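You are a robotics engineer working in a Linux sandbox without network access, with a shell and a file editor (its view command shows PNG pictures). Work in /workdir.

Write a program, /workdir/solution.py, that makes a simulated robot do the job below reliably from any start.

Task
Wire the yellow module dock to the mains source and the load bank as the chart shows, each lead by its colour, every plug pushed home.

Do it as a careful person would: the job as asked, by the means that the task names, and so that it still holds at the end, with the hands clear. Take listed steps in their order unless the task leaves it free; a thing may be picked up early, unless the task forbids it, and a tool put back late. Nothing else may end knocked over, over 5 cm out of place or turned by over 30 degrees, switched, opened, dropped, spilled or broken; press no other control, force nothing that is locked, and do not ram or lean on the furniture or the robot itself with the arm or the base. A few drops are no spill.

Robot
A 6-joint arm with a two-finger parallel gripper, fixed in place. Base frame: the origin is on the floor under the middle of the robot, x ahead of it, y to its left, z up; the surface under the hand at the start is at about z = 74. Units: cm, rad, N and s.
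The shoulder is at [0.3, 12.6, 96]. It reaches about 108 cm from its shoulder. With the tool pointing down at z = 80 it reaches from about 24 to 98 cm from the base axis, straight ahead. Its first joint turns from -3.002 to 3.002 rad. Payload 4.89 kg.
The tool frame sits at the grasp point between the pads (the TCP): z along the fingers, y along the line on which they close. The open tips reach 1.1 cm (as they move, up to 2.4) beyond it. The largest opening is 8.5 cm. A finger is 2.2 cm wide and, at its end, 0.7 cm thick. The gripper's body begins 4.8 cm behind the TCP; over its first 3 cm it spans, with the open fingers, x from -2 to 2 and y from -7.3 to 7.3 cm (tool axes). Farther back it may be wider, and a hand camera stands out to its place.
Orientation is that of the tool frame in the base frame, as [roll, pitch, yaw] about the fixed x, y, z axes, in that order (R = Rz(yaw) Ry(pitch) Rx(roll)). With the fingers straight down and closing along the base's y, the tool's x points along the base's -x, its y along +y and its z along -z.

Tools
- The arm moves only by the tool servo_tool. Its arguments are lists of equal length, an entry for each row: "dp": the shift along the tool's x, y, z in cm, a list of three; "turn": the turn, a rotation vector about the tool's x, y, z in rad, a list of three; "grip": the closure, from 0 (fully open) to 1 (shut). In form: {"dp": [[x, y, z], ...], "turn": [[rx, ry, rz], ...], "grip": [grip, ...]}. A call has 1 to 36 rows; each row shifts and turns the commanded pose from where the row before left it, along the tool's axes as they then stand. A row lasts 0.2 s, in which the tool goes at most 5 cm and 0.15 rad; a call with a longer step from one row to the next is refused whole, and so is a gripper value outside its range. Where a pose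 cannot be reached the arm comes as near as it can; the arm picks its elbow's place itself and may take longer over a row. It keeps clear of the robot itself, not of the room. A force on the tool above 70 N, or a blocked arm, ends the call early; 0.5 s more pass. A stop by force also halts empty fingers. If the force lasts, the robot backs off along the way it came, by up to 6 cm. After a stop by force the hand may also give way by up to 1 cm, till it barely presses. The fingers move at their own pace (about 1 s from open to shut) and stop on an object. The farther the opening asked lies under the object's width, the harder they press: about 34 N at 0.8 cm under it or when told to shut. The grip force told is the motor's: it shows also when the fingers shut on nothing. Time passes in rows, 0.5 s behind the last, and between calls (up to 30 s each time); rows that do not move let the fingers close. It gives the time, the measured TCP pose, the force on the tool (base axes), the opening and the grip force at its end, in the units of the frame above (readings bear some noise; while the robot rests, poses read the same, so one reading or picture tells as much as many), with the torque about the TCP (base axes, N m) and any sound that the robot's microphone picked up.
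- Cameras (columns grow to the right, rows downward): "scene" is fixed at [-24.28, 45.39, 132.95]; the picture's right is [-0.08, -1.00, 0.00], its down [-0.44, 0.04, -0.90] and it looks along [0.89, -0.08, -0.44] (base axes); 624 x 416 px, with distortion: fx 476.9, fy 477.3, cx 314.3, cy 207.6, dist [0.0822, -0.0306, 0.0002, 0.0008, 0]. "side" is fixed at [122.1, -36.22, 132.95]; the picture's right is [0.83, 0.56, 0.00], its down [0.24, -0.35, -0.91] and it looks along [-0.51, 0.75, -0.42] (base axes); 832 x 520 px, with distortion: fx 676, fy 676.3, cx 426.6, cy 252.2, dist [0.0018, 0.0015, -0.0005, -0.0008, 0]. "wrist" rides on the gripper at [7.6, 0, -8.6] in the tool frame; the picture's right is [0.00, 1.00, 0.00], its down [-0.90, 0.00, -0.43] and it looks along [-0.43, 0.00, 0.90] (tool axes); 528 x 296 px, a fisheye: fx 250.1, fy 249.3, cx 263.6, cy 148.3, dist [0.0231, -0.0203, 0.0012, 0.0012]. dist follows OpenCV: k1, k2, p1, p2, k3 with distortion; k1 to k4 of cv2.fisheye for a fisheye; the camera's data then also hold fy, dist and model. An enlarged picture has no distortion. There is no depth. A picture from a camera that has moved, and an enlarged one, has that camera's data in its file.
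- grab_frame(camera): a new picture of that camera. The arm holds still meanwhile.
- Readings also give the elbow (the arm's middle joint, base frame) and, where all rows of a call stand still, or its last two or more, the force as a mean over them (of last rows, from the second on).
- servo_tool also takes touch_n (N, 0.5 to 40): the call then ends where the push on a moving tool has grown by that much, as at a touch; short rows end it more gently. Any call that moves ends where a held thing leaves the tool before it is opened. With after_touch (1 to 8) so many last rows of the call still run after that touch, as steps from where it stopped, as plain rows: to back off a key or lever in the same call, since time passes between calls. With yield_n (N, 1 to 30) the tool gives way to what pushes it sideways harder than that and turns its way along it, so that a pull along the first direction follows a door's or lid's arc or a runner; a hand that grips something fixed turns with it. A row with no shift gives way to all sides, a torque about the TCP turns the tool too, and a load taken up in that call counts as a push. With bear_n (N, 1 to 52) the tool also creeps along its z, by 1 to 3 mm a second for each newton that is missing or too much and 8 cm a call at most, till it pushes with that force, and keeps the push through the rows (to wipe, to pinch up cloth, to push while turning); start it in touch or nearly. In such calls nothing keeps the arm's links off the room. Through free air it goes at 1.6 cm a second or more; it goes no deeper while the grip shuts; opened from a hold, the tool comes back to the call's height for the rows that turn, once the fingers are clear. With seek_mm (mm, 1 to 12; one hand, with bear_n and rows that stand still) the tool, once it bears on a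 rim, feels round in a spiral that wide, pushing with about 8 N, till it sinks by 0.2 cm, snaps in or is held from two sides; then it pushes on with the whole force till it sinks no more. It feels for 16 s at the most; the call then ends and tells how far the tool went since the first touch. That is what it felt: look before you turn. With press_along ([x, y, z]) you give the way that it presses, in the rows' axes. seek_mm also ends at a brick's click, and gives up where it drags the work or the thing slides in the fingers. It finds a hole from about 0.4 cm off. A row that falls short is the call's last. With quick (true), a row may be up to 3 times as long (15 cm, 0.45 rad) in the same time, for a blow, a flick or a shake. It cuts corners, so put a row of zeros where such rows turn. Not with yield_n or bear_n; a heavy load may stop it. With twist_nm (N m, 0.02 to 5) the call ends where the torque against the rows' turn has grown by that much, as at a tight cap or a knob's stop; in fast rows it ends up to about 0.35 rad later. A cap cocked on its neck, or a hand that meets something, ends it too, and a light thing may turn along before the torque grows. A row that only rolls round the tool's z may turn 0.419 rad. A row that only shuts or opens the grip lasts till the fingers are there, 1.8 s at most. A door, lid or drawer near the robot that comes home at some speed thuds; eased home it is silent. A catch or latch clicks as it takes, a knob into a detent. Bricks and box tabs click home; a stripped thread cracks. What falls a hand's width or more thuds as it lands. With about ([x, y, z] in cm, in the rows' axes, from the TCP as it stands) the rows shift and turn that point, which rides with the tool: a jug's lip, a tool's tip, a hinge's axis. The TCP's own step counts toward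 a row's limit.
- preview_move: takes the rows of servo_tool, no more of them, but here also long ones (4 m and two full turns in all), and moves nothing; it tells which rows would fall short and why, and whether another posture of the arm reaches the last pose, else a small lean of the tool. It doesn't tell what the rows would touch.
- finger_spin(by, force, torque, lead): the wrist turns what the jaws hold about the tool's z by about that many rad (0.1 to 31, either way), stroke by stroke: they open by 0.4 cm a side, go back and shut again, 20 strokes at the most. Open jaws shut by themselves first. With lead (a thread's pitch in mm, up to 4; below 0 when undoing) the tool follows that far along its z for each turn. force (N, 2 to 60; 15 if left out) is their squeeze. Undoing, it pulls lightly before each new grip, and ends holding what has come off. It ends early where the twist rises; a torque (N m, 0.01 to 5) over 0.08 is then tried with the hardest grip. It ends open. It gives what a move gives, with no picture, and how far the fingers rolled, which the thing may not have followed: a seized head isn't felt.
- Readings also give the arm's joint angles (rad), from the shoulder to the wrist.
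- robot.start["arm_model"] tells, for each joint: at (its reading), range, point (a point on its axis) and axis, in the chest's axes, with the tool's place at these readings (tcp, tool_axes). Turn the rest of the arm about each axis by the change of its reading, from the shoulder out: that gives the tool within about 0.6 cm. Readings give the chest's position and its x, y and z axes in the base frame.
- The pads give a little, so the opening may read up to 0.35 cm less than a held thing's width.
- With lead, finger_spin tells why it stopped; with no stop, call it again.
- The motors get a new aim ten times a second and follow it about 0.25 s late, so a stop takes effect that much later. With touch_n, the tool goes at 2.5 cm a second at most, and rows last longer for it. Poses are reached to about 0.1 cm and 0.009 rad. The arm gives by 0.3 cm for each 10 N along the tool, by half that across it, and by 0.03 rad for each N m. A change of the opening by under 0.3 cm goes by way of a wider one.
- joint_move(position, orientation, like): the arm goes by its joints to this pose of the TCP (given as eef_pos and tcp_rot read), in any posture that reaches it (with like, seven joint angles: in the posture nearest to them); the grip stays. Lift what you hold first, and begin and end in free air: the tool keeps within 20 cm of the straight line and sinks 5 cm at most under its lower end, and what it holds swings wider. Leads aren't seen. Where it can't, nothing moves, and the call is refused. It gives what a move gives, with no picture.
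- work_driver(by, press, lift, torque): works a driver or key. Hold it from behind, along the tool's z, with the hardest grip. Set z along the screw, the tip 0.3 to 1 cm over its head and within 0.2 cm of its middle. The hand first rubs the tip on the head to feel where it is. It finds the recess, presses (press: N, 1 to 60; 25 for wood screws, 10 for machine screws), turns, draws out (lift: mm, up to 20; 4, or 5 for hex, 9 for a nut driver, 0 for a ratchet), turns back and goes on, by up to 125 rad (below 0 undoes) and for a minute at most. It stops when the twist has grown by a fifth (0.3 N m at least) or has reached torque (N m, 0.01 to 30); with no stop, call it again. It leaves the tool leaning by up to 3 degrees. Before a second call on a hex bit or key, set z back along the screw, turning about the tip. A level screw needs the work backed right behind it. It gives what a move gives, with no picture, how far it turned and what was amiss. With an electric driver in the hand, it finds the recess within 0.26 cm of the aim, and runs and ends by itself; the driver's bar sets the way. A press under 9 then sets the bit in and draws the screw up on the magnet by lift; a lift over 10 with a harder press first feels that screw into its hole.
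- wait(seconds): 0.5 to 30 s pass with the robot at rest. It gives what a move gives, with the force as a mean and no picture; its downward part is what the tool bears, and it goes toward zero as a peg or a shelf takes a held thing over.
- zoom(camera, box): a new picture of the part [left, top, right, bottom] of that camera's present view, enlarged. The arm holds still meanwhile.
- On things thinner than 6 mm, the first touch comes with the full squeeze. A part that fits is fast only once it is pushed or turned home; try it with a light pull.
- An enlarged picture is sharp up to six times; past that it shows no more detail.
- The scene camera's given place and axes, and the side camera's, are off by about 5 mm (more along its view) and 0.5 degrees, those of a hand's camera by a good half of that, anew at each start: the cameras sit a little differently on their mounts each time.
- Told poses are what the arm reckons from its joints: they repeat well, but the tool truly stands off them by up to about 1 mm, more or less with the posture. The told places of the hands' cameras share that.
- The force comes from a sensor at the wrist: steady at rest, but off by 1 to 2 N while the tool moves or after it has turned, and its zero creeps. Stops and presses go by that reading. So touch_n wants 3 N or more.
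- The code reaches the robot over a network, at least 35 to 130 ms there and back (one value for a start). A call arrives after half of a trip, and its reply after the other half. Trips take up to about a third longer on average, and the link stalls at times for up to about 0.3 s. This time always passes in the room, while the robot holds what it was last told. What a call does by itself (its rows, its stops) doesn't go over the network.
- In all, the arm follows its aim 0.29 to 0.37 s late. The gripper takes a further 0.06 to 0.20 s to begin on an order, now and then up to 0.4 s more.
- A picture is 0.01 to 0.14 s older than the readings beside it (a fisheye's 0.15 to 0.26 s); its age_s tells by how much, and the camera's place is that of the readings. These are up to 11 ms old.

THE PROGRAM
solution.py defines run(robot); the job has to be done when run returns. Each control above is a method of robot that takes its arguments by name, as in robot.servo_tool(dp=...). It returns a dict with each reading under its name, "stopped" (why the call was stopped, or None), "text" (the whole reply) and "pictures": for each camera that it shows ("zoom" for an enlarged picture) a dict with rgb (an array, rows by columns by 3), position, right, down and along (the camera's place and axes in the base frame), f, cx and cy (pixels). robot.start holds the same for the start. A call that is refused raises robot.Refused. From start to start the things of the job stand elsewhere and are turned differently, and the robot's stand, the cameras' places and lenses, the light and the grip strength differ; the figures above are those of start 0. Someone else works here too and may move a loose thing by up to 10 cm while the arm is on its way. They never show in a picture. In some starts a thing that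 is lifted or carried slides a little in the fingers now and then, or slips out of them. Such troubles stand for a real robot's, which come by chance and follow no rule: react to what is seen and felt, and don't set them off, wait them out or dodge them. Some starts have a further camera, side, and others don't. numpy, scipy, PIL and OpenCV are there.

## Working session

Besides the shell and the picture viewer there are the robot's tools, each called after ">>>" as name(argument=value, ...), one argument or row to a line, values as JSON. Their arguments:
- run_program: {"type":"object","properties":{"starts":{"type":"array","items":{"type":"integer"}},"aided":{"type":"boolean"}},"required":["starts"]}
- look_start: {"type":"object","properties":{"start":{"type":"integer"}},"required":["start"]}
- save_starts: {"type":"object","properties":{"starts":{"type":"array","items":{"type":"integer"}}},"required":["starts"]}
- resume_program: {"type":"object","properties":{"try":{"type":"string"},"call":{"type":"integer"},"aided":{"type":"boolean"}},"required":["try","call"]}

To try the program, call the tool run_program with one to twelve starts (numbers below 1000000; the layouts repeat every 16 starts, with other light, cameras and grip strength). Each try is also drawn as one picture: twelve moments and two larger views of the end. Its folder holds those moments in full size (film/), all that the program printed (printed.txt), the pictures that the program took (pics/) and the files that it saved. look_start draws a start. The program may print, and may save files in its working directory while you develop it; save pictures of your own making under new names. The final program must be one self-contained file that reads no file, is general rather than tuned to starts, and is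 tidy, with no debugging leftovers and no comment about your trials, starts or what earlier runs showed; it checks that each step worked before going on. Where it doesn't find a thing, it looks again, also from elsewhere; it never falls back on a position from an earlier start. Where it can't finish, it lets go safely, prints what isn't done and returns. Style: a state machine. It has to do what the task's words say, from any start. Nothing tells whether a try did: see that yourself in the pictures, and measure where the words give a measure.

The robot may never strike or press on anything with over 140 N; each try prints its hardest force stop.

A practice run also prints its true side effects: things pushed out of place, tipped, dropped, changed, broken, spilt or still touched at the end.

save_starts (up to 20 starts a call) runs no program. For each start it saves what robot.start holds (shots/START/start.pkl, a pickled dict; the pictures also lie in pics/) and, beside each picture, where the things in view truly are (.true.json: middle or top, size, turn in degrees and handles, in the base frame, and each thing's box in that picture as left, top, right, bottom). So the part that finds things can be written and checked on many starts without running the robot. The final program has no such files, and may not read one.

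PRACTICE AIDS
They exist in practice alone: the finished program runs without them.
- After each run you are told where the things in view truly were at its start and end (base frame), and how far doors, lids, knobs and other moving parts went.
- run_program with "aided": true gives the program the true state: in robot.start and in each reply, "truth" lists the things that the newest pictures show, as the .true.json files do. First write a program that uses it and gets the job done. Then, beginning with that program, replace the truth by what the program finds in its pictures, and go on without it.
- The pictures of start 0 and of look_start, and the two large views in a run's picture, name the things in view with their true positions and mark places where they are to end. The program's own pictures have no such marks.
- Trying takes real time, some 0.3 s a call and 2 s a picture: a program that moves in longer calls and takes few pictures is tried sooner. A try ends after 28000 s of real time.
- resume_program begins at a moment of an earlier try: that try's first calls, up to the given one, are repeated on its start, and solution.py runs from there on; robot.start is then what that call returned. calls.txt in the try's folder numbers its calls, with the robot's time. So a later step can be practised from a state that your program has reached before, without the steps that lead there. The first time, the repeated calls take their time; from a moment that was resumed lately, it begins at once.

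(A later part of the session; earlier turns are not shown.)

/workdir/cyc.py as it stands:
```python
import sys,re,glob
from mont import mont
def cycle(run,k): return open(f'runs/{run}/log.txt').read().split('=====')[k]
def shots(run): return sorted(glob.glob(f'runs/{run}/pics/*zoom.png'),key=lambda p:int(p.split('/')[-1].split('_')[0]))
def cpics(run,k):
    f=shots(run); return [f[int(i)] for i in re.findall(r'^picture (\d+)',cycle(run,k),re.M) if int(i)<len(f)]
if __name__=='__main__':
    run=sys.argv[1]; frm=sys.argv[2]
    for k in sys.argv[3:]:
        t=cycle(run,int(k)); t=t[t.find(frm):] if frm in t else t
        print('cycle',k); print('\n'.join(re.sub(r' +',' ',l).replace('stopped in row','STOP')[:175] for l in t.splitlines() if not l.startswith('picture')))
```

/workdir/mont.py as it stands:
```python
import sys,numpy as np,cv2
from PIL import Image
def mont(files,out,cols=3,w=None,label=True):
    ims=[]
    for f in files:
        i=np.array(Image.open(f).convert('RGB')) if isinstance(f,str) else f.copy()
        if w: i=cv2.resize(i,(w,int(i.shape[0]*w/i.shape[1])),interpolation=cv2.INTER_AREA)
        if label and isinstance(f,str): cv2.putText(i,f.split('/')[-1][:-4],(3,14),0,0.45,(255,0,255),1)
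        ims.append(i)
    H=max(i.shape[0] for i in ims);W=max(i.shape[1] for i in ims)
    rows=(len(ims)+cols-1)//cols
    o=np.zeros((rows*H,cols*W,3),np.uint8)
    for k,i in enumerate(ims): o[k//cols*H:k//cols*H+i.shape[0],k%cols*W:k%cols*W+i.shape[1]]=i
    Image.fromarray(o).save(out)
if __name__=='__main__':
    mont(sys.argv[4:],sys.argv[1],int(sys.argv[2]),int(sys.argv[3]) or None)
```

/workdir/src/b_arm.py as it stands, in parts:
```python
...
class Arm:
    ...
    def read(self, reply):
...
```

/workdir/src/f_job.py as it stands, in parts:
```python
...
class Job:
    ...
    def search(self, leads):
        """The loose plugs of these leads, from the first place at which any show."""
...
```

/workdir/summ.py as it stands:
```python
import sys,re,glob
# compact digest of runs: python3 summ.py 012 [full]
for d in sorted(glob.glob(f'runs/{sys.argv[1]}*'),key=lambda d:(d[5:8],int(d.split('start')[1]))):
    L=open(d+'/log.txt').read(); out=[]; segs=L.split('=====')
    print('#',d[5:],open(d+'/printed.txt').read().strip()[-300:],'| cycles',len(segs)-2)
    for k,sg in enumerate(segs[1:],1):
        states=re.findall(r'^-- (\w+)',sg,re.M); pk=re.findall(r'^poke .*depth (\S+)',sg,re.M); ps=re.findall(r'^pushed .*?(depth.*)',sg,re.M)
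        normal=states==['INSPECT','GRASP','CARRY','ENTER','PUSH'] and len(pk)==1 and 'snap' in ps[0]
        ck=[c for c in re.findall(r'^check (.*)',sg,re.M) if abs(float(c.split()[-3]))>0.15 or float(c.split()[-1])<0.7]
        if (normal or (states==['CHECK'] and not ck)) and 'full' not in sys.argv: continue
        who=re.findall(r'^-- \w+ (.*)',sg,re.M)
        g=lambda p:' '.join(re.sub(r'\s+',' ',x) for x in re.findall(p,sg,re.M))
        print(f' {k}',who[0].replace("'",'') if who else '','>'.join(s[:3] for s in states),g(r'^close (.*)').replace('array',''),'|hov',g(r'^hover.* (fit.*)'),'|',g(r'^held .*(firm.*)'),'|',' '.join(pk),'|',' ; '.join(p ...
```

>>> run_program(
  starts=[2,4,6,8,9,14],
)

```text
start 2: the program ran to its end; ended at 810 s after 400 calls; force stops 0; side effects: none; picture: runs/014_start2/film.png
truly, at the start (base frame, cm): yellow power lead middle [41.1, 60.0, 74.5]; yellow test plug middle [54.3, 49.9, 74.7], turned -120.0 degrees; yellow test plug middle [56.7, 53.4, 74.7], turned -121.0 degrees; green power lead middle [29.5, 59.8, 74.4]; green test plug middle [35.9, 43.2, 74.7], turned -156.0 degrees; green test plug middle [37.9, 46.8, 74.7], turned -157.0 degrees; red power lead middle [51.7, 56.2, 74.5]; red test plug middle [59.6, 41.9, 74.7], turned -147.0 degrees; red test plug middle [63.2, 44.3, 74.7], turned 33.0 degrees; brown power lead middle [76.1, 15.3, 74.3]; brown test plug middle [68.0, 30.0, 74.7], turned -159.0 degrees; brown test plug middle [72.0, 31.5, 74.7], turned -159.0 degrees; blue power lead middle [68.1, 23.5, 74.5]; blue test plug middle [55.6, 32.5, 74.7], turned 67.0 degrees; blue test plug middle [57.3, 36.5, 74.7], turned -114.0 degrees
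truly, at the end (base frame, cm): yellow power lead middle [39.5, 57.4, 79.9]; yellow test plug middle [37.4, 73.5, 81.8], turned -45.0 degrees; yellow test plug middle [56.3, 54.6, 86.4], turned -45.0 degrees; green power lead middle [40.7, 50.6, 79.1]; green test plug middle [60.2, 50.7, 86.4], turned -44.0 degrees; green test plug middle [41.3, 69.6, 81.8], turned -45.0 degrees; red power lead middle [49.0, 49.5, 81.6]; red test plug middle [45.2, 65.7, 81.8], turned -45.0 degrees; red test plug middle [64.0, 46.8, 86.4], turned -46.0 degrees; brown power lead middle [70.0, 21.8, 80.3]; brown test plug middle [69.6, 41.3, 86.4], turned -45.0 degrees; brown test plug middle [89.4, 21.5, 81.8], turned 134.0 degrees; blue power lead middle [68.7, 22.2, 80.4]; blue test plug middle [73.5, 37.4, 86.4], turned -43.0 degrees; blue test plug middle [85.5, 25.4, 81.8], turned -44.0 degrees
All ten plugs are home.

start 4: the program ran to its end; ended at 694 s after 354 calls; force stops 0; side effects: none; picture: runs/014_start4/film.png
truly, at the start (base frame, cm): yellow power lead middle [49.2, 57.9, 74.4]; yellow test plug middle [59.4, 45.5, 74.7], turned -133.0 degrees; yellow test plug middle [63.2, 47.7, 74.7], turned 49.0 degrees; green power lead middle [35.6, 48.1, 74.3]; green test plug middle [43.3, 33.2, 74.7], turned -146.0 degrees; green test plug middle [46.9, 35.7, 74.7], turned -146.0 degrees; red power lead middle [50.5, 46.7, 74.3]; red test plug middle [54.3, 30.4, 74.7], turned -165.0 degrees; red test plug middle [58.3, 31.7, 74.7], turned -160.0 degrees; brown power lead middle [84.8, 27.0, 79.8]; brown test plug middle [70.7, 28.8, 74.7], turned 76.0 degrees; brown test plug middle [71.8, 33.1, 74.7], turned -104.0 degrees; blue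 power lead middle [80.5, 16.9, 74.3]; blue test plug middle [63.8, 18.7, 74.7], turned 77.0 degrees; blue test plug middle [64.8, 22.9, 74.7], turned 77.0 degrees
truly, at the end (base frame, cm): yellow power lead middle [41.9, 52.4, 80.9]; yellow test plug middle [40.9, 69.9, 81.8], turned -44.0 degrees; yellow test plug middle [59.8, 51.1, 86.4], turned -45.0 degrees; green power lead middle [44.1, 46.8, 81.4]; green test plug middle [63.7, 47.2, 86.4], turned -46.0 degrees; green test plug middle [44.8, 66.0, 81.8], turned -45.0 degrees; red power lead middle [49.2, 44.2, 81.4]; red test plug middle [67.6, 43.3, 86.4], turned 136.0 degrees; red test plug middle [48.7, 62.2, 81.8], turned -45.0 degrees; brown power lead middle [75.2, 19.2, 82.1]; brown test plug middle [92.9, 18.0, 81.8], turned -45.0 degrees; brown test plug middle [73.1, 37.8, 86.4], turned -44.0 degrees; blue power lead middle [72.9, 17.4, 80.6]; blue test plug middle [77.0, 33.9, 86.4], turned -45.0 degrees; blue test plug middle [89.0, 21.9, 81.8], turned 145.0 degrees
All ten plugs are home.

start 6: the program ran to its end; ended at 1001 s after 458 calls; force stops 0; side effects: none; picture: runs/014_start6/film.png
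truly, at the start (base frame, cm): yellow power lead middle [45.5, 49.6, 74.3]; yellow test plug middle [54.7, 35.3, 74.7], turned -132.0 degrees; yellow test plug middle [57.5, 38.5, 74.7], turned 51.0 degrees; green power lead middle [33.2, 41.1, 74.4]; green test plug middle [43.3, 27.2, 74.7], turned -137.0 degrees; green test plug middle [45.9, 30.8, 74.7], turned -137.0 degrees; red power lead middle [28.3, 50.5, 74.5]; red test plug middle [42.0, 41.3, 74.7], turned 62.0 degrees; red test plug middle [44.3, 44.5, 74.7], turned 64.0 degrees; brown power lead middle [79.2, 20.4, 74.3]; brown test plug middle [64.4, 28.2, 74.7], turned -125.0 degrees; brown test plug middle [66.8, 31.7, 74.7], turned -126.0 degrees; blue power lead middle [66.9, 12.0, 74.3]; blue test plug middle [51.7, 19.2, 74.7], turned 57.0 degrees; blue test plug middle [54.0, 22.8, 74.7], turned 58.0 degrees
truly, at the end (base frame, cm): yellow power lead middle [36.8, 54.0, 79.3]; yellow test plug middle [52.7, 51.0, 86.4], turned 135.0 degrees; yellow test plug middle [33.9, 69.9, 81.8], turned 134.0 degrees; green power lead middle [38.8, 47.6, 80.1]; green test plug middle [56.6, 47.2, 86.4], turned -45.0 degrees; green test plug middle [37.8, 66.0, 81.8], turned -44.0 degrees; red power lead middle [42.6, 43.7, 79.7]; red test plug middle [41.7, 62.1, 81.8], turned 141.0 degrees; red test plug middle [60.5, 43.3, 86.4], turned -46.0 degrees; brown power lead middle [72.9, 20.2, 82.0]; brown test plug middle [85.8, 18.0, 81.8], turned 140.0 degrees; brown test plug middle [66.1, 37.7, 86.4], turned 136.0 degrees; blue power lead middle [70.4, 17.1, 81.7]; blue test plug middle [69.9, 33.9, 86.4], turned -45.0 degrees; blue test plug middle [81.9, 21.9, 81.8], turned -177.0 degrees
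All ten plugs are home.

start 8: the program ran to its end; ended at 1089 s after 512 calls; force stops 0; side effects: none; picture: runs/014_start8/film.png
truly, at the start (base frame, cm): yellow power lead middle [47.5, 70.5, 74.5]; yellow test plug middle [55.5, 56.9, 74.7], turned -160.0 degrees; yellow test plug middle [59.5, 58.5, 74.8], turned 4.0 degrees; green power lead middle [29.4, 54.9, 74.3]; green test plug middle [40.1, 41.9, 74.7], turned -133.0 degrees; green test plug middle [43.0, 45.1, 74.7], turned -134.0 degrees; red power lead middle [45.3, 61.8, 74.3]; red test plug middle [50.9, 46.0, 74.7], turned -155.0 degrees; red test plug middle [54.8, 47.9, 74.7], turned 28.0 degrees; brown power lead middle [82.0, 30.4, 74.3]; brown test plug middle [71.0, 40.6, 74.7], turned -116.0 degrees; brown test plug middle [72.9, 44.5, 74.7], turned -119.0 degrees; blue power lead middle [69.0, 17.5, 74.3]; blue test plug middle [60.4, 31.9, 74.7], turned 24.0 degrees; blue test plug middle [64.3, 33.6, 74.7], turned 24.0 degrees
truly, at the end (base frame, cm): yellow power lead middle [38.7, 61.8, 81.0]; yellow test plug middle [56.3, 61.7, 86.4], turned -44.0 degrees; yellow test plug middle [37.4, 80.5, 81.8], turned -46.0 degrees; green power lead middle [40.9, 58.9, 81.3]; green test plug middle [60.1, 57.8, 86.4], turned -45.0 degrees; green test plug middle [41.3, 76.6, 81.8], turned -55.0 degrees; red power lead middle [45.9, 53.2, 80.8]; red test plug middle [45.2, 72.8, 81.8], turned -43.0 degrees; red test plug middle [64.1, 53.9, 86.3], turned 131.0 degrees; brown power lead middle [71.1, 31.3, 79.4]; brown test plug middle [89.4, 28.6, 81.8], turned -43.0 degrees; brown test plug middle [69.6, 48.4, 86.4], turned -42.0 degrees; blue power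 lead middle [68.3, 28.2, 79.4]; blue test plug middle [73.5, 44.5, 86.4], turned -39.0 degrees; blue test plug middle [85.5, 32.5, 81.8], turned 130.0 degrees
All ten plugs are home.

start 9: the program ran to its end; ended at 860 s after 389 calls; force stops 0; side effects: none; picture: runs/014_start9/film.png
truly, at the start (base frame, cm): yellow power lead middle [45.9, 44.2, 74.3]; yellow test plug middle [55.7, 30.5, 74.7], turned -137.0 degrees; yellow test plug middle [58.8, 33.4, 74.7], turned 45.0 degrees; green power lead middle [40.2, 30.1, 74.3]; green test plug middle [50.2, 16.6, 74.7], turned -136.0 degrees; green test plug middle [53.3, 19.6, 74.7], turned -137.0 degrees; red power lead middle [36.9, 41.1, 74.3]; red test plug middle [47.5, 28.0, 74.7], turned -134.0 degrees; red test plug middle [50.4, 31.1, 74.7], turned 47.0 degrees; brown power lead middle [87.6, 8.4, 74.3]; brown test plug middle [73.5, 17.6, 74.7], turned -131.0 degrees; brown test plug middle [76.4, 20.9, 74.7], turned -131.0 degrees; blue power lead middle [66.5, 6.2, 74.3]; blue test plug middle [58.5, 21.0, 74.7], turned 21.0 degrees; blue test plug middle [62.5, 22.6, 74.7], turned 21.0 degrees
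truly, at the end (base frame, cm): yellow power lead middle [38.5, 42.2, 81.2]; yellow test plug middle [37.4, 59.3, 81.8], turned -43.0 degrees; yellow test plug middle [56.3, 40.4, 86.4], turned -44.0 degrees; green power lead middle [41.2, 37.5, 81.1]; green test plug middle [60.2, 36.6, 86.4], turned -45.0 degrees; green test plug middle [41.3, 55.4, 81.8], turned -45.0 degrees; red power lead middle [48.1, 36.0, 83.1]; red test plug middle [45.2, 51.5, 81.8], turned -45.0 degrees; red test plug middle [64.1, 32.7, 86.4], turned -46.0 degrees; brown power lead middle [70.8, 8.3, 81.1]; brown test plug middle [89.4, 7.4, 81.8], turned -45.0 degrees; brown test plug middle [69.6, 27.1, 86.4], turned -44.0 degrees; blue power lead middle [68.1, 7.6, 79.8]; blue test plug middle [73.5, 23.2, 86.4], turned -45.0 degrees; blue test plug middle [85.5, 11.2, 81.8], turned -27.0 degrees
All ten plugs are home.

start 14: the program ran to its end; ended at 966 s after 462 calls; force stops 0; side effects: none; picture: runs/014_start14/film.png
truly, at the start (base frame, cm): yellow power lead middle [42.6, 50.9, 74.3]; yellow test plug middle [58.6, 45.6, 74.7], turned -101.0 degrees; yellow test plug middle [59.4, 49.9, 74.7], turned 83.0 degrees; green power lead middle [26.9, 49.4, 74.3]; green test plug middle [39.4, 38.2, 74.7], turned -125.0 degrees; green test plug middle [41.8, 41.7, 74.7], turned -125.0 degrees; red power lead middle [32.5, 64.4, 74.3]; red test plug middle [42.3, 50.5, 74.8], turned -77.0 degrees; red test plug middle [45.8, 54.1, 74.8], turned 69.0 degrees; brown power lead middle [80.2, 23.1, 74.3]; brown test plug middle [67.5, 31.0, 74.7], turned -104.0 degrees; brown test plug middle [68.6, 35.1, 74.7], turned -105.0 degrees; blue power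 lead middle [68.5, 16.0, 74.3]; blue test plug middle [54.8, 25.7, 74.7], turned 47.0 degrees; blue test plug middle [57.7, 28.9, 74.7], turned 48.0 degrees
truly, at the end (base frame, cm): yellow power lead middle [35.9, 59.0, 79.6]; yellow test plug middle [52.7, 58.1, 86.4], turned 135.0 degrees; yellow test plug middle [33.9, 77.0, 81.8], turned -47.0 degrees; green power lead middle [37.3, 53.7, 80.1]; green test plug middle [56.6, 54.2, 86.4], turned -45.0 degrees; green test plug middle [37.8, 73.1, 81.8], turned 136.0 degrees; red power lead middle [41.4, 53.9, 80.2]; red test plug middle [41.7, 69.2, 81.8], turned -45.0 degrees; red test plug middle [60.5, 50.4, 86.4], turned -54.0 degrees; brown power lead middle [65.9, 30.6, 80.1]; brown test plug middle [85.8, 25.0, 81.8], turned -46.0 degrees; brown test plug middle [66.0, 44.8, 86.4], turned 135.0 degrees; blue power lead middle [65.2, 24.6, 79.3]; blue test plug middle [69.9, 40.9, 86.4], turned -45.0 degrees; blue test plug middle [82.0, 28.9, 81.8], turned -2.0 degrees
All ten plugs are home.
```

```bash
cd /workdir && python3 - <<'E'
s=open('summ.py').read()
s=s.replace("g(r'^close (.*)').replace('array','')","g(r'^close (.*)').replace('array','').replace(' fit','')")
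s=s.replace("        if (normal or","        if re.search(r'passed its|blocked|fell short|unreach',sg): ck.append('HARD '+' '.join(set(re.findall(r'passed its|blocked|fell short|unreach',sg))))\n        if re.search(r'^close.* t-?0\\.[1-9]',sg,re.M) and 'turn' in sys.argv: normal=False\n        if (normal and not ck or")
open('summ.py','w').write(s)
E
python3 summ.py 014 turn | cut -c1-290
```

```text
# 014_start2 All ten plugs are home. | cycles 12
 2 yellow (source, U) INS>GRA>CAR>ENT>PUS>REG>PUS [-10.55 -6.33 0.7 ] [0.97 0.25 0.01] 1.00 firm [-0.23 -0. 0.31] o3.1 t0.30 c0.94  |hov fit 1.00 | firm [-0.27 0.01 2.39] 0.29 0.83 slipped [-0.25 0.02 2.41] 0.27 0.88 | -0.04 0.01 0.96 | depth 1.43 proud 0.64 fit 1.00  ; depth 1.93 proud -0
 4 yellow (dock, U) INS>GRA>SET [-10.66 -5.74 0.94] [ 1. 0.1 -0.01] 1.00 firm [-0.68 0.18 0.09] o2.3 t0.00 c2.44 ('dock', 'W') |hov fit 1.00 |  |  |  
 6 yellow (dock, U) INS>GRA>SET [-11.1 -11.83 0.74] [ 0.99 -0.15 0. ] 0.89 firm [-0.94 0. 0.3 ] o3.2 t0.00 c0.90 wary  |hov fit 1.00 |  |  |  
# 014_start4 All ten plugs are home. | cycles 11
 1 yellow (source, U) INS>GRA>CAR [-8.82 -5.82 0.7 ] [1. 0.02 0.02] 1.00 firm [-0.02 -0.01 0.31] o5.8 t0.75 c1.81  |hov fit 1.00 |  |  |  
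 2 yellow (source, U) INS>GRA>CAR>ENT>PUS [-8.69 -5.85 0.78] [ 0.93 0.38 -0.01] 1.00 firm [-0.1 0. 0.29] o4.0 t0.30 c0.71  |hov fit 1.00 | firm [-0.89 -0.19 2.29] 0.29 0.52 slipped [-0.76 -0.2 2.32] 0.14 0.76 | 1.20 | depth 2.03 proud -0.00 fit 1.00 snap 
 10 brown (dock, +) INS>GRA>CAR>ENT>PUS [ 24.05 -10.09 0.77] [-0.96 0.27 0. ] 1.00 firm [ 2.38 -0. 0.1 ] o4.0 t0.30 c0.40 wary  |hov fit 0.85 | firm [-0.45 -0.19 1.85] 0.10 0.68 slipped [-0.43 -0.18 1.91] 0.05 0.69 | 1.11 | depth 2.01 proud -0.00 fit 1.00 snap 
 11 blue (dock, -) INS>GRA>CAR>ENT>PUS [ 10.13 -25.48 0.81] [-0.61 -0.79 0. ] 1.00 firm [2.97 0. 0.2 ] o4.0 t-0.30 c0.36  |hov fit 1.00 | firm [-0.7 -0.18 1.98] 0.20 0.50 slipped [-0.5 -0.19 2. ] -0.00 0.70 | 1.16 | depth 1.96 proud -0.00 fit 1.00 snap 
# 014_start6 All ten plugs are home. | cycles 15
 2 red (source, W) INS>GRA [-13.18 -16.32 0.77] [0.96 0.28 0.02] 0.99 firm [-0.5 0. 0.22] o2.3 t0.00 c1.86 wary  |hov fit 1.00 |  |  |  
 3 red (source, W) INS>GRA>SET [-13.56 -14.03 0.7 ] [0.99 0.15 0.02] 0.99 plug [-0.63 -0.2 0.02] o1.5 t0.00 c3.13  |hov fit 1.00 |  |  |  
 4 red (source, W) INS>GRA>SET [-13.19 -16.3 0.77] [0.96 0.28 0.02] 0.90 plug [2.64 0. 0.58] o1.5 t0.00 c3.91 wary  |hov fit 0.99 |  |  |  
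 7 yellow (dock, U) INS>GRA>SET [ -1.45 -14.24 0.79] [ 0.95 -0.31 0.01] 1.00 firm [-1.1 -0. 0.21] o3.2 t0.00 c0.04 ('dock', 'W') |hov fit 1.00 |  |  |  
 11 brown (load, +) INS>GRA>CAR>SET [11.77 -5.26 0.82] [-0.98 -0.17 0. ] 1.00 firm [1.78 0. 0.5 ] o5.8 t-0.75 c1.73  |hov fit 0.98 | firm [ 0.23 -0.12 2.64] 0.48 0.35 slipped [ 0.93 -0.14 2.69] 0.77 0.53 |  |  
# 014_start8 All ten plugs are home. | cycles 18
 1 yellow (source, U) INS>GRA>SET [-7.94 -1.41 0.81] [ 0.93 -0.37 -0.01] 0.99 plug [1.23 0.01 0.61] o4.8 t-0.75 c3.26  |hov fit 0.97 |  |  |  
 3 red (source, W) INS>GRA [ -4.07 -15.19 0.79] [ 0.98 -0.18 0.01] 0.79 firm [-0.96 -0.06 0.21] o2.3 t0.00 c1.70  |hov fit 0.80 |  |  |  
 4 red (source, W) INS>GRA [ -4.07 -15.21 0.81] [ 0.98 -0.18 0.01] 0.79 firm [-0.96 0.12 0.01] o2.3 t0.00 c2.48  |hov fit 0.79 |  |  |  
 6 red (source, W) INS>GRA [ -4.08 -15.2 0.8 ] [ 0.98 -0.19 0.01] 0.79 firm [-0.97 0. 0.51] o2.3 t0.00 c3.07  |hov fit 0.70 |  |  |  
 9 brown (load, +) INS>GRA>CAR>ENT>PUS [13.44 -5.97 0.85] [-0.94 -0.33 -0. ] 0.98 firm [ 1.95 -0. 0.3 ] o5.8 t-0.75 c1.18 wary  |hov fit 0.99 | firm [-1.43 -0.09 2.35] 0.30 0.62 slipped [-1.34 -0.07 2.33] 0.28 0.62 | 1.12 | depth 1.79 proud -0.00 fit 1.00 snap 
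 11 brown (dock, +) INS>GRA>CAR>ENT>PUS [10.66 -6.59 0.81] [-0.41 0.91 -0. ] 1.00 firm [1.21 0. 0.2 ] o3.2 t0.00 c0.02  |hov fit 1.00 | firm [-1.07 -0.01 2.01] 0.20 0.47 slipped [-1.06 0. 1.98] 0.22 0.45 | 1.05 | depth 3.18 proud -0.30 fit 0.15 thud 
 12 brown (dock, +) INS  |hov  |  |  |  
 13 brown (dock, +) INS>GRA>SET [3.78 1.48 0.78] [-1. 0.03 -0. ] 0.87 cable [1.03 0. 0.6 ] o3.6 t-0.70 c5.34  |hov  |  |  |  
 16 red (source, W) INS>GRA>SET [ -4.06 -15.21 0.79] [ 0.98 -0.19 0.01] 0.79 plug [2.17 0.1 0.59] o1.5 t0.00 c3.14  |hov fit 0.66 |  |  |  
# 014_start9 All ten plugs are home. | cycles 12
 4 yellow (dock, U) INS>GRA>SET [-11.85 -10.24 0.71] [0.92 0.38 0.02] 0.99 plug [-0.39 0. -0.13] o1.5 t0.00 c2.53 ('dock', 'W') |hov fit 1.00 |  |  |  
 10 brown (dock, +) INS>GRA>SET [16.65 -2.03 0.79] [-0.88 0.47 0. ] 0.98 firm [1.57 0. 0.4 ] o4.0 t-0.30 c1.08 ('dock', '-') |hov fit 0.98 |  |  |  
# 014_start14 All ten plugs are home. | cycles 16
 1 yellow (source, U) INS>GRA>CAR>ENT>PUS [-1.91 -2.91 0.78] [0.83 0.56 0.01] 1.00 firm [ 0.11 -0. 0.51] o3.1 t0.30 c1.09  |hov fit 1.00 | firm [-0.82 -0.22 2.71] 0.48 0.50 slipped [-0.68 -0.21 2.73] 0.44 0.53 | 1.08 | depth 2.18 proud -0.00 fit 1.00 snap 
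 4 yellow (dock, U) INS>GRA>SET [-7.71 -7.69 0.78] [0.91 0.4 0.01] 0.97 firm [-0.37 0. 0.21] o3.2 t0.00 c0.00 ('dock', 'W') |hov fit 0.97 |  |  |  
 6 yellow (dock, U) INS>GRA>CAR>ENT>PUS [ -2.48 -21.99 0.81] [ 0.71 -0.7 0.01] 1.00 firm [-1.56 0. 0.21] o3.2 t0.00 c0.01  |hov fit 1.00 | firm [-0.62 -0.08 2.03] 0.20 0.63 slipped [-0.6 -0.1 2.05] 0.13 0.74 | 0.02 1.15 | depth 1.92 proud 0.01 fit 0.69 snap 
 8 brown (load, +) INS>GRA>CAR>SET [15.53 -6.54 0.79] [-0.86 -0.52 0. ] 0.98 firm [ 2.9 -0.12 0. ] o2.3 t0.00 c0.96  |hov fit 1.00 | firm [ 0.2 -0.12 1.87] 0.01 0.57 slipped [ 0.27 -0.12 2.03] -0.43 0.69 |  |  
 11 brown (dock, +) INS  |hov  |  |  |  
 13 brown (dock, +) INS  |hov  |  |  |  
 14 brown (dock, +) INS>GRA>CAR [ 43.29 -21.47 1.04] [0.81 0.58 0.07] 1.00 firm [-0.16 0.06 0.27] o3.2 t0.00 c0.01 wary  |hov fit 1.00 |  |  |  
 15 brown (dock, +) INS  |hov  |  |  |  
```

```bash
cd /workdir && python3 cyc.py 014_start8 "-- CARRY" 11 | cut -c1-150; for k in 11 12 13 14 15 16; do python3 cyc.py 014_start14 "xxx" $k | grep -E "^(cycle|plug|close|--|pushed)"; done; python3 -c "
from cyc import *
a=cpics('014_start8',11); b=cpics('014_start8',3); c=cpics('014_start14',11); d=cpics('014_start14',13); e=cpics('014_start8',13)
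mont([a[-2],a[-1],b[4],b[6],e[4],c[1],c[-2],d[1],d[-2]],'pics/m.png',3,480)"
```

```text
cycle 11
-- CARRY brown ('dock', '+')
move 638.4 [59.93 38.51 93.13] [ 0.79 0. -0.25] err [ 0.05 -0.08 0.07] F [ 1.22 -1.16 -1.36] w 1.52 snap 
held [-0.46 0. 2.01 0.2 ] firm [-1.07 -0.01 2.01] 0.20 0.47 slipped [-1.06 0. 1.98] 0.22 0.45
-- ENTER brown ('dock', '+')
move 640.3 [64.94 43.56 89.14] [0.79 0. 0.2 ] err [-0.02 0.04 -0.04] F [-1.1 -1.6 -0.9] w 1.52 snap 
move 642.4 [66.56 45.19 88.14] [0.79 0. 0.2 ] err [-0.02 -0.04 -0.08] F [-0.33 0.5 -0.13] w 1.52 snap 
move 643.9 [66.7 45.33 88.14] [0.79 0. 0.2 ] err [ 0.01 -0.01 0.02] F [-0.35 0.52 -0.27] w 1.52 snap 
move 646.6 [67.9 46.53 88.14] [0.79 0. 0.2 ] err [-0.15 -0.06 -0.07] F [-2.3 -2.6 -0.6] w 1.52 snap 
poke (0, 0) depth 1.05
-- PUSH brown ('dock', '+')
move 649.5 [68.91 47.64 88.07] [0.79 0. 0.2 ] err [ 0.11 -0.03 0.01] F [-1.7 -1.83 -0.99] w 1.48 
move 651.4 [69.44 48.04 88.08] [0.79 0. 0.2 ] err [-0.14 -0.08 -0.08] F [-8.46 -7.67 -0.91] w 1.48 
move 653.0 [69.02 47.68 88. ] [0.79 0. 0.2 ] err [0.19 0.18 0.12] F [-0.03 0.27 -0.02] w 2.95 thud 
move 654.5 [68.86 47.51 94.12] [0.79 0. 0.2 ] err [-0.05 -0.03 -0.03] F [-0.23 -0.02 0.13] w 2.95 thud 
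pushed brown ('dock', '+') depth 3.18 proud -0.30 fit 0.15 thud
cycle 11
plug brown [31.85 -6.59 10.67] [ 0.45 0.75 -0.49] fit 0.53 (0.0, 'firm') [] 7.8
plug blue [ 12.14 -24.44 0.76] [-1. -0.08 0.01] fit 1.00 (0.0, 'firm') [] 10.3
-- INSPECT brown ('dock', '+')
cycle 12
plug blue [ 12.11 -24.43 0.77] [-1. -0.07 0.01] fit 1.00 (0.0, 'firm') [] 10.3
-- INSPECT blue ('dock', '-')
close [ 12.08 -24.45 0.78] [-1. -0.07 0.01] fit 1.00 firm [2.43 0. 0.21] o3.2 t0.00 c0.00 
-- GRASP blue ('dock', '-')
-- CARRY blue ('dock', '-')
-- ENTER blue ('dock', '-')
-- PUSH blue ('dock', '-')
pushed blue ('dock', '-') depth 1.93 proud -0.00 fit 1.00 snap
cycle 13
plug brown [37.1 -0.36 5.86] [ 0.56 0.76 -0.33] fit 0.59 (3.93, 'plug') [] 10.5
-- INSPECT brown ('dock', '+')
cycle 14
plug brown [ 43.34 -21.38 0.94] [0.81 0.58 0.07] fit 1.00 (0.0, 'firm') [] 11.4
-- INSPECT brown ('dock', '+')
close [ 43.29 -21.47 1.04] [0.81 0.58 0.07] fit 1.00 firm [-0.16 0.06 0.27] o3.2 t0.00 c0.01 wary 
-- GRASP brown ('dock', '+')
-- CARRY brown ('dock', '+')
cycle 15
plug brown [37.31 -0.26 5.75] [ 0.58 0.73 -0.35] fit 0.60 (3.99, 'plug') [] 11.4
-- INSPECT brown ('dock', '+')
cycle 16
plug brown [ 43.2 -21.49 1.11] [0.79 0.59 0.13] fit 1.00 (0.0, 'firm') [] 12.4
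-- INSPECT brown ('dock', '+')
close [ 43.23 -21.53 1.14] [0.79 0.59 0.14] fit 1.00 firm [-0.13 0.06 0.34] o3.2 t0.00 c0.01 wary 
-- GRASP brown ('dock', '+')
-- CARRY brown ('dock', '+')
-- ENTER brown ('dock', '+')
-- PUSH brown ('dock', '+')
pushed brown ('dock', '+') depth 1.94 proud -0.00 fit 1.00 snap
```

View /workdir/pics/m.png

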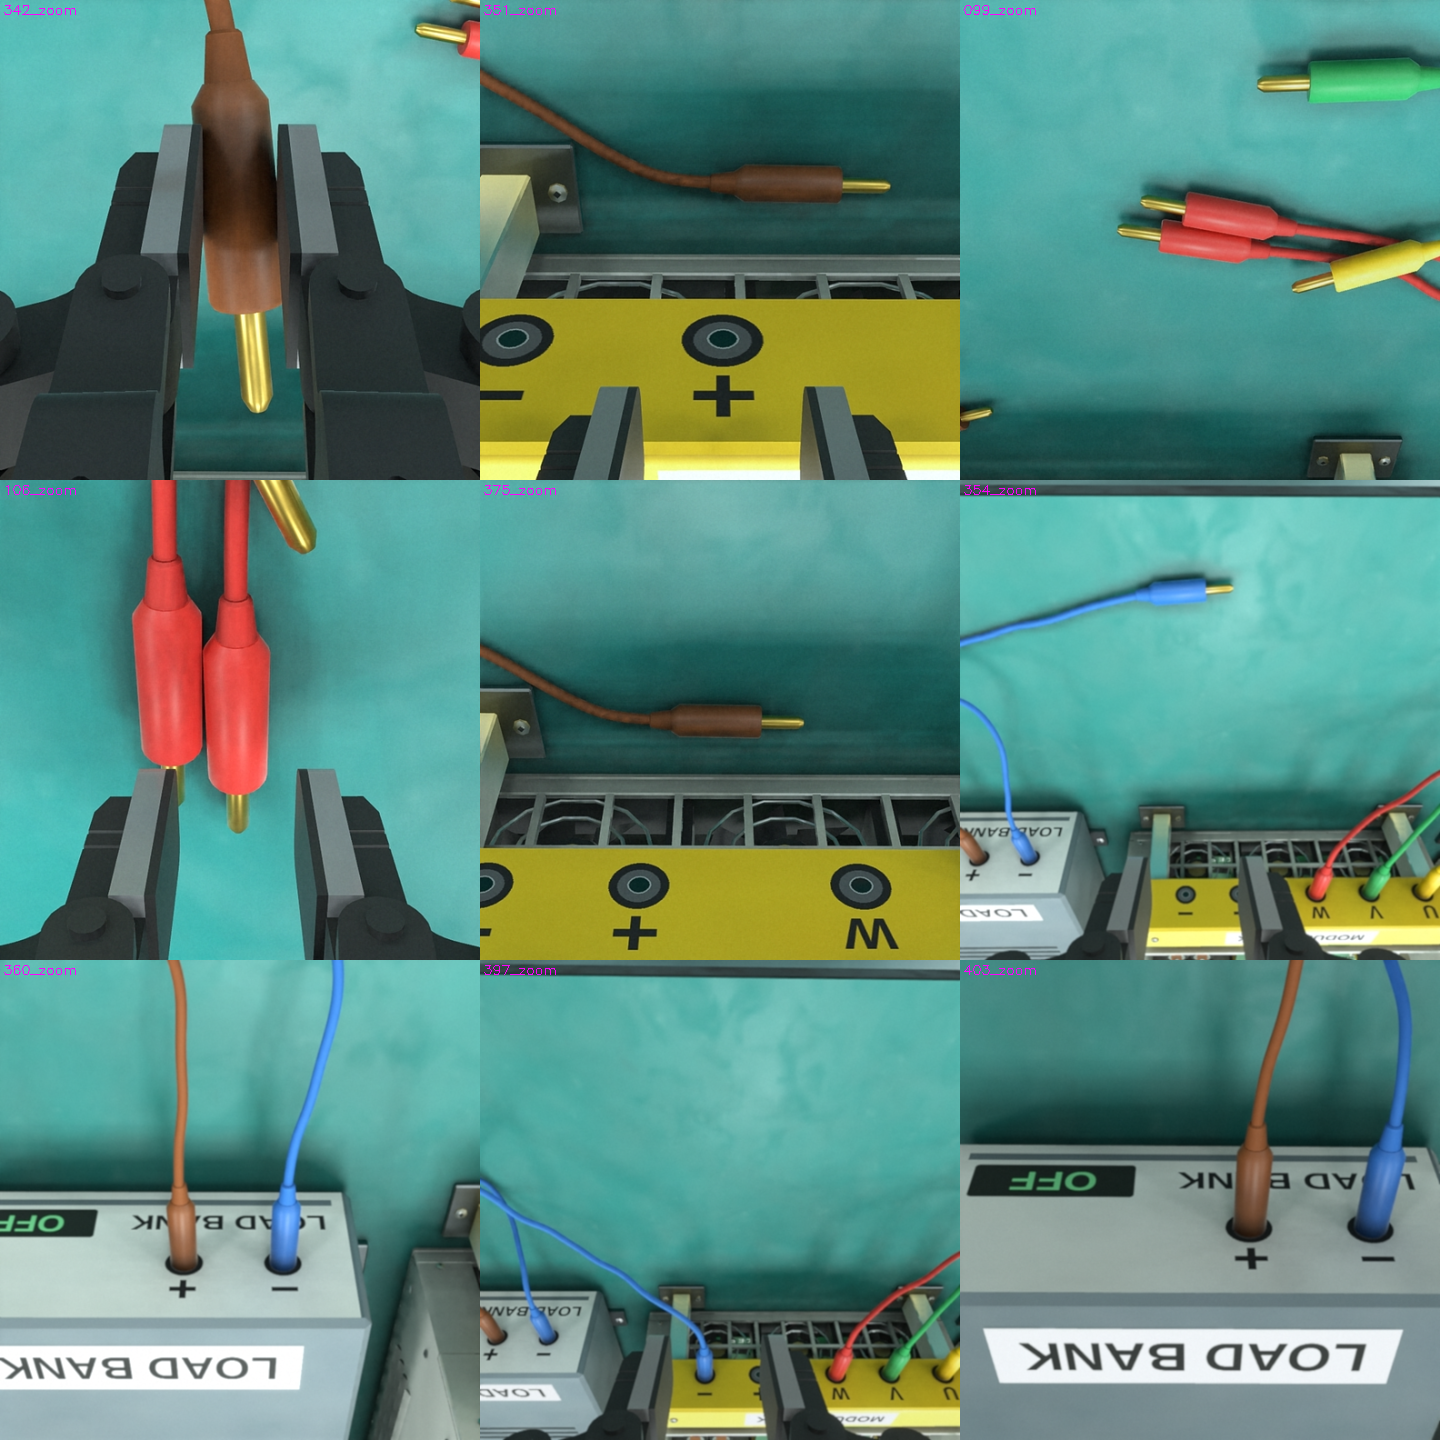

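```bash
cd /workdir && for k in 7 8 9 10; do python3 cyc.py 014_start14 "xxx" $k | grep -E "^(cycle|plug|close|place|pushed|held)"; done; for k in 1 2 3 5 7 16 17; do python3 cyc.py 014_start8 "xxx" $k | grep -E "^(cycle|plug|close|place|pushed)"; done;  for k in 1 2 3 4 5 6 7 8; do python3 cyc.py 014_start6 "xxx" $k | grep -E "^(cycle|plug|close|place|pushed)"; done; python3 -c "
from cyc import *
r='014_start14'; q='014_start8'; p='014_start6'
mont([cpics(r,8)[1],cpics(r,8)[-1],cpics(r,9)[1],cpics(r,10)[1],cpics(q,1)[1],cpics(q,2)[1],cpics(q,3)[1],cpics(p,1)[1],cpics(p,2)[1],cpics(p,2)[4],cpics(p,4)[4],cpics(p,5)[1]],'pics/m.png',4,390)"
```

```text
cycle 7
plug green [ -7.64 -26.62 0.78] [1. 0.04 0.01] fit 1.00 (0.01, 'firm') [] 11.0
close [ -7.69 -26.67 0.79] [1. 0.04 0.01] fit 1.00 firm [-0.75 0. 0.21] o3.2 t0.00 c0.01 
held [-0.54 -0. 2. 0.2 ] firm [-0.5 -0.13 2. ] 0.20 0.66 slipped [-0.49 -0.14 2.03] 0.18 0.67
pushed green ('dock', 'V') depth 1.95 proud -0.00 fit 1.00 snap
cycle 8
plug brown [ 17.73 -10.22 0.84] [-0.85 -0.52 -0. ] fit 0.94 (0.0, 'firm') ['blue'] 7.4
plug brown [15.53 -6.54 0.84] [-0.86 -0.52 -0.01] fit 0.94 (0.82, 'firm') ['blue'] 7.2
plug blue [ 12.5 -23.07 0.76] [-1. -0.04 0.01] fit 1.00 (0.0, 'firm') [] 12.9
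plug blue [ 12.35 -18.78 0.76] [-1. -0.04 0.01] fit 1.00 (0.0, 'firm') ['brown'] 9.6
close [15.53 -6.54 0.79] [-0.86 -0.52 0. ] fit 0.98 firm [ 2.9 -0.12 0. ] o2.3 t0.00 c0.96 
held [-0.01 0. 1.87 0.01] firm [ 0.2 -0.12 1.87] 0.01 0.57 slipped [ 0.27 -0.12 2.03] -0.43 0.69
place [ 38.61 -14.89 2.82] [ 0.79 0. -0.44]
cycle 9
plug brown [ 16.95 -13.55 -0.11] [-0.89 0.45 0.06] fit 1.00 None ['blue'] 13.1
plug brown [ 36.58 -14.14 1.31] [0.82 0.57 0.04] fit 0.95 (0.0, 'firm') [] 10.6
plug blue [ 11.91 -23.41 0. ] [-1. -0.03 0.05] fit 1.00 None ['brown'] 16.0
plug blue [ 12.48 -18.81 0.8 ] [-1. -0.03 0.04] fit 1.00 (0.0, 'firm') ['brown'] 9.6
close [ 12.31 -18.79 0.76] [-1. -0.04 0.01] fit 1.00 firm [2.4 0. 0.11] o3.2 t0.00 c0.14 wary 
held [-0.03 -0. 1.85 0.1 ] firm [-0.15 -0.11 1.85] 0.10 0.71 slipped [-0.13 -0.1 1.88] 0.07 0.69
pushed blue ('load', '-') depth 2.01 proud -0.00 fit 1.00 snap
cycle 10
plug brown [ 17.47 -13.58 0.8 ] [-0.9 0.43 0. ] fit 0.97 (0.0, 'firm') ['blue'] 8.2
plug blue [ 12.16 -24.59 0.74] [-1. 0.09 0.01] fit 1.00 (0.0, 'firm') [] 10.4
close [ 17.45 -13.58 0.83] [-0.9 0.44 0. ] fit 1.00 firm [1.91 0. 0.2 ] o3.2 t0.00 c0.00 
held [-0.47 -0. 1.94 0.2 ] firm [-0.55 -0.11 1.94] 0.20 0.72 slipped [-0.49 -0.09 1.99] 0.17 0.69
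pushed brown ('load', '+') depth 1.93 proud -0.00 fit 1.00 snap
cycle 1
plug yellow [-9.69 -5.35 0.78] [ 0.92 -0.39 0.01] fit 1.00 (2.33, 'plug') ['red', 'green'] 7.9
plug yellow [-8.02 -1.4 0.84] [ 0.93 -0.37 -0.01] fit 1.00 (2.92, 'plug') ['red', 'green'] 7.3
plug red [ -5.22 -16.31 0.76] [ 0.95 -0.31 0.01] fit 1.00 (0.0, 'firm') ['yellow', 'green'] 8.9
plug red [ -3.9 -12.23 0.76] [ 0.95 -0.31 0.01] fit 1.00 (0.0, 'firm') ['yellow', 'green'] 7.7
plug green [-10.02 -26.96 0.79] [1. 0.03 0.01] fit 1.00 (0.0, 'firm') [] 14.1
plug green [-10.17 -22.67 0.79] [1. 0.04 0.01] fit 1.00 (0.0, 'firm') [] 12.8
close [-7.94 -1.41 0.81] [ 0.93 -0.37 -0.01] fit 0.99 plug [1.23 0.01 0.61] o4.8 t-0.75 c3.26 
place [-17.17 -16.91 2.82] [2.14 0. 0.6 ]
cycle 2
plug yellow [-15.51 -17.93 0.71] [ 0.56 -0.83 0.03] fit 1.00 (0.0, 'firm') ['red', 'green'] 9.4
plug yellow [-12.8 -11.35 0.73] [ 0.7 -0.71 0.01] fit 0.72 (0.01, 'firm') ['green'] 9.1
plug green [-10.02 -26.97 0.83] [1. 0.03 0. ] fit 1.00 (0.0, 'firm') [] 14.1
plug green [-10.17 -22.69 0.83] [1. 0.04 0. ] fit 1.00 (0.0, 'firm') [] 12.8
close [-15.52 -17.9 0.79] [ 0.56 -0.83 0.01] fit 1.00 firm [-1.76 0. 0.21] o3.2 t0.00 c0.00 
pushed yellow ('source', 'U') depth 1.90 proud -0.00 fit 1.00 snap
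cycle 3
plug yellow [-12.21 -14.18 1.31] [0.95 0.3 0.05] fit 1.00 (0.01, 'firm') ['red', 'green'] 5.3
plug red [ -4.07 -15.17 0.74] [ 0.99 -0.17 0.01] fit 0.78 (0.01, 'firm') ['yellow', 'green'] 9.9
plug green [ -9.99 -26.97 0.76] [1. 0.04 0.01] fit 1.00 (0.0, 'firm') [] 14.1
plug green [-10.14 -22.68 0.77] [1. 0.04 0.01] fit 1.00 (0.0, 'firm') [] 12.8
close [ -4.07 -15.19 0.79] [ 0.98 -0.18 0.01] fit 0.79 firm [-0.96 -0.06 0.21] o2.3 t0.00 c1.70 
cycle 5
plug yellow [-12.23 -14.19 1.33] [0.95 0.3 0.05] fit 1.00 (0.05, 'firm') ['red', 'green'] 5.3
plug red [ -4.09 -15.19 0.81] [ 0.98 -0.18 -0. ] fit 0.78 (1.21, 'firm') ['yellow', 'green'] 13.1
plug green [-10.02 -26.96 0.8 ] [1. 0.03 0.01] fit 1.00 (0.02, 'firm') [] 14.1
plug green [-10.17 -22.67 0.81] [1. 0.04 0.01] fit 1.00 (0.04, 'firm') [] 12.8
close [-10.2 -22.68 0.79] [1. 0.03 0.01] fit 1.00 firm [-0.75 -0.06 0.11] o3.2 t0.00 c0.14 wary 
pushed green ('source', 'V') depth 1.99 proud 0.01 fit 0.99 snap
cycle 7
plug yellow [-12.17 -14.4 1.27] [0.96 0.27 0.07] fit 1.00 (0.08, 'firm') ['green', 'red'] 5.4
plug green [-10.1 -29.04 0.72] [ 0.99 -0.14 0.01] fit 1.00 (0.03, 'firm') [] 11.7
plug red [ -4.08 -15.18 0.71] [ 0.98 -0.19 0.01] fit 0.78 (1.67, 'firm') [] 16.5
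close [-12.16 -14.39 1.32] [0.96 0.28 0.07] fit 1.00 firm [-0.49 0.24 0.27] o3.2 t0.00 c0.29 
pushed yellow ('dock', 'U') depth 2.01 proud -0.01 fit 0.73 snap
cycle 16
plug red [ -4.08 -15.21 0.78] [ 0.98 -0.18 0. ] fit 0.78 (1.7, 'firm') [] 16.6
close [ -4.06 -15.21 0.79] [ 0.98 -0.19 0.01] fit 0.79 plug [2.17 0.1 0.59] o1.5 t0.00 c3.14 
place [ -1.73 -20.66 2.97] [2.17 0.1 0.59]
cycle 17
plug red [ -5.91 -19.8 0.74] [ 0.95 -0.3 0.01] fit 1.00 (0.22, 'firm') [] 15.2
plug red [ -5.23 -16.65 0.73] [ 0.97 -0.23 0.01] fit 1.00 (0.83, 'firm') [] 14.8
close [ -5.24 -16.66 0.78] [ 0.97 -0.23 0.01] fit 1.00 firm [-1.02 -0.12 0.01] o2.3 t0.00 c1.21 wary 
pushed red ('source', 'W') depth 1.96 proud -0.00 fit 1.00 snap
cycle 1
plug yellow [ 0.03 -11.36 0.71] [1. 0.07 0.02] fit 1.00 (0.0, 'firm') ['red', 'green'] 7.4
plug yellow [-0.25 -7.06 0.69] [1. 0.07 0.02] fit 1.00 (0.74, 'firm') ['red', 'green'] 6.9
plug red [-13.24 -16.16 0.69] [0.96 0.29 0.02] fit 1.00 (0.0, 'firm') ['yellow', 'green'] 8.9
plug red [-13.84 -12.3 0.7 ] [0.95 0.32 0.01] fit 0.85 (0.0, 'firm') ['yellow', 'green'] 8.6
plug green [ -2.33 -25.06 0.75] [ 1. -0.03 0.01] fit 1.00 (0.0, 'firm') [] 13.5
plug green [ -3.03 -20.76 0.75] [ 1. -0.04 0.01] fit 1.00 (0.0, 'firm') [] 12.2
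close [-0.21 -7.09 0.78] [1. 0.06 0.02] fit 1.00 firm [-0.72 0.06 0.12] o3.2 t0.00 c0.53 
pushed yellow ('source', 'U') depth 1.93 proud -0.00 fit 1.00 snap
cycle 2
plug yellow [ -0.66 -14.47 0.78] [ 0.95 -0.32 0.01] fit 1.00 (0.0, 'firm') ['red', 'green'] 5.3
plug red [-13.18 -16.34 0.81] [0.96 0.29 0.01] fit 0.99 (0.59, 'firm') ['yellow', 'green'] 9.6
plug red [-13.57 -13.98 0.74] [0.99 0.15 0.01] fit 0.91 (1.1, 'firm') ['yellow', 'green'] 9.9
plug green [ -2.33 -25.05 0.8 ] [ 1. -0.03 0.01] fit 1.00 (0.0, 'firm') [] 13.5
plug green [ -3.04 -20.76 0.81] [ 1. -0.04 0. ] fit 1.00 (0.0, 'firm') [] 12.2
close [-13.18 -16.32 0.77] [0.96 0.28 0.02] fit 0.99 firm [-0.5 0. 0.22] o2.3 t0.00 c1.86 wary 
cycle 3
plug yellow [ -0.7 -14.4 0.77] [ 0.95 -0.3 0.01] fit 1.00 (0.01, 'firm') ['red', 'green'] 5.3
plug red [-13.18 -16.35 0.79] [0.96 0.28 0.01] fit 0.97 (1.89, 'firm') ['green'] 12.0
plug red [-13.57 -14.06 0.72] [0.99 0.16 0.01] fit 0.96 (2.26, 'plug') ['yellow', 'green'] 11.7
plug green [ -2.32 -25.06 0.79] [ 1. -0.03 0.01] fit 1.00 (0.01, 'firm') [] 13.5
plug green [ -3.03 -20.77 0.79] [ 1. -0.04 0.01] fit 1.00 (0.01, 'firm') [] 12.2
close [-13.56 -14.03 0.7 ] [0.99 0.15 0.02] fit 0.99 plug [-0.63 -0.2 0.02] o1.5 t0.00 c3.13 
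place [-16.38 -6.96 3.05] [ 0.27 -0.2 -0. ]
cycle 4
plug yellow [ -1.29 -14.34 0.72] [ 0.97 -0.24 0.01] fit 1.00 (0.03, 'firm') ['red', 'green'] 5.3
plug red [-13.19 -16.29 0.72] [0.96 0.28 0.02] fit 0.88 (0.66, 'firm') ['yellow', 'green'] 11.3
plug green [ -2.31 -25.05 0.73] [ 1. -0.03 0.01] fit 1.00 (0.02, 'firm') [] 13.5
plug green [ -3.02 -20.75 0.74] [ 1. -0.04 0.01] fit 1.00 (0.03, 'firm') [] 12.3
close [-13.19 -16.3 0.77] [0.96 0.28 0.02] fit 0.90 plug [2.64 0. 0.58] o1.5 t0.00 c3.91 wary 
place [-19.6 -9.7 2.79] [2.65 0. 0.6 ]
cycle 5
plug yellow [ -1.43 -14.19 0.77] [ 0.94 -0.33 0.01] fit 1.00 (0.04, 'firm') ['red', 'green'] 5.3
plug red [-16.84 -8.67 0.8 ] [ 0.8 0.6 -0.03] fit 1.00 (0.06, 'firm') ['yellow', 'green'] 7.7
plug red [-14.12 -13.55 0.75] [0.96 0.26 0.01] fit 0.90 (0.3, 'firm') ['yellow', 'green'] 9.9
plug green [ -2.33 -25.18 0.79] [ 1. -0.03 0.01] fit 1.00 (0.02, 'firm') [] 13.6
plug green [ -3.17 -20.82 0.8 ] [ 1. -0.07 0.01] fit 1.00 (0.04, 'firm') [] 12.3
close [-16.82 -8.64 0.84] [ 0.8 0.6 -0.02] fit 1.00 firm [-0.14 0. 0.18] o3.2 t0.00 c0.16 
pushed red ('source', 'W') depth 1.94 proud -0.00 fit 1.00 snap
cycle 6
plug yellow [ -1.41 -14.23 0.73] [ 0.95 -0.31 0.02] fit 1.00 (0.04, 'firm') ['red', 'green'] 5.3
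plug red [-13.17 -13.38 0.73] [1. 0.07 0.02] fit 0.75 (0.26, 'firm') ['yellow', 'green'] 6.8
plug green [ -3.82 -27.29 0.76] [ 0.99 -0.16 0.01] fit 1.00 (0.02, 'firm') [] 14.2
plug green [ -3.38 -22.63 0.78] [0.99 0.17 0.01] fit 1.00 (0.04, 'firm') [] 12.8
close [ -3.41 -22.65 0.79] [0.99 0.16 0.01] fit 1.00 firm [-0.62 0. 0.21] o3.2 t0.00 c0.04 
pushed green ('source', 'V') depth 1.88 proud -0.00 fit 1.00 snap
cycle 7
plug yellow [ -1.42 -14.22 0.73] [ 0.95 -0.31 0.02] fit 1.00 (0.04, 'firm') ['red', 'green'] 5.3
plug red [-13.18 -13.37 0.72] [1. 0.07 0.02] fit 0.75 (0.26, 'firm') ['yellow', 'green'] 6.8
plug green [ -5.69 -26.55 0.75] [ 0.99 -0.13 0.01] fit 1.00 (0.03, 'firm') [] 11.0
close [ -1.45 -14.24 0.79] [ 0.95 -0.31 0.01] fit 1.00 firm [-1.1 -0. 0.21] o3.2 t0.00 c0.04 ('dock', 'W')
place [ -0.31 -19.5 2.76] [-0.2 -0. 0.2]
cycle 8
plug yellow [ 0.48 -19.61 0.69] [1. 0.1 0.02] fit 1.00 (0.07, 'firm') [] 9.0
plug red [-13.21 -13.37 0.73] [1. 0.07 0.02] fit 1.00 (0.28, 'firm') ['yellow', 'green'] 5.3
plug green [ -5.69 -26.55 0.74] [ 0.99 -0.14 0.01] fit 1.00 (0.04, 'firm') [] 11.0
close [-13.2 -13.34 0.74] [1. 0.07 0.02] fit 1.00 firm [-0.71 0. 0.22] o3.2 t0.00 c0.27 
pushed red ('dock', 'W') depth 1.96 proud 0.02 fit 1.00 snap
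```

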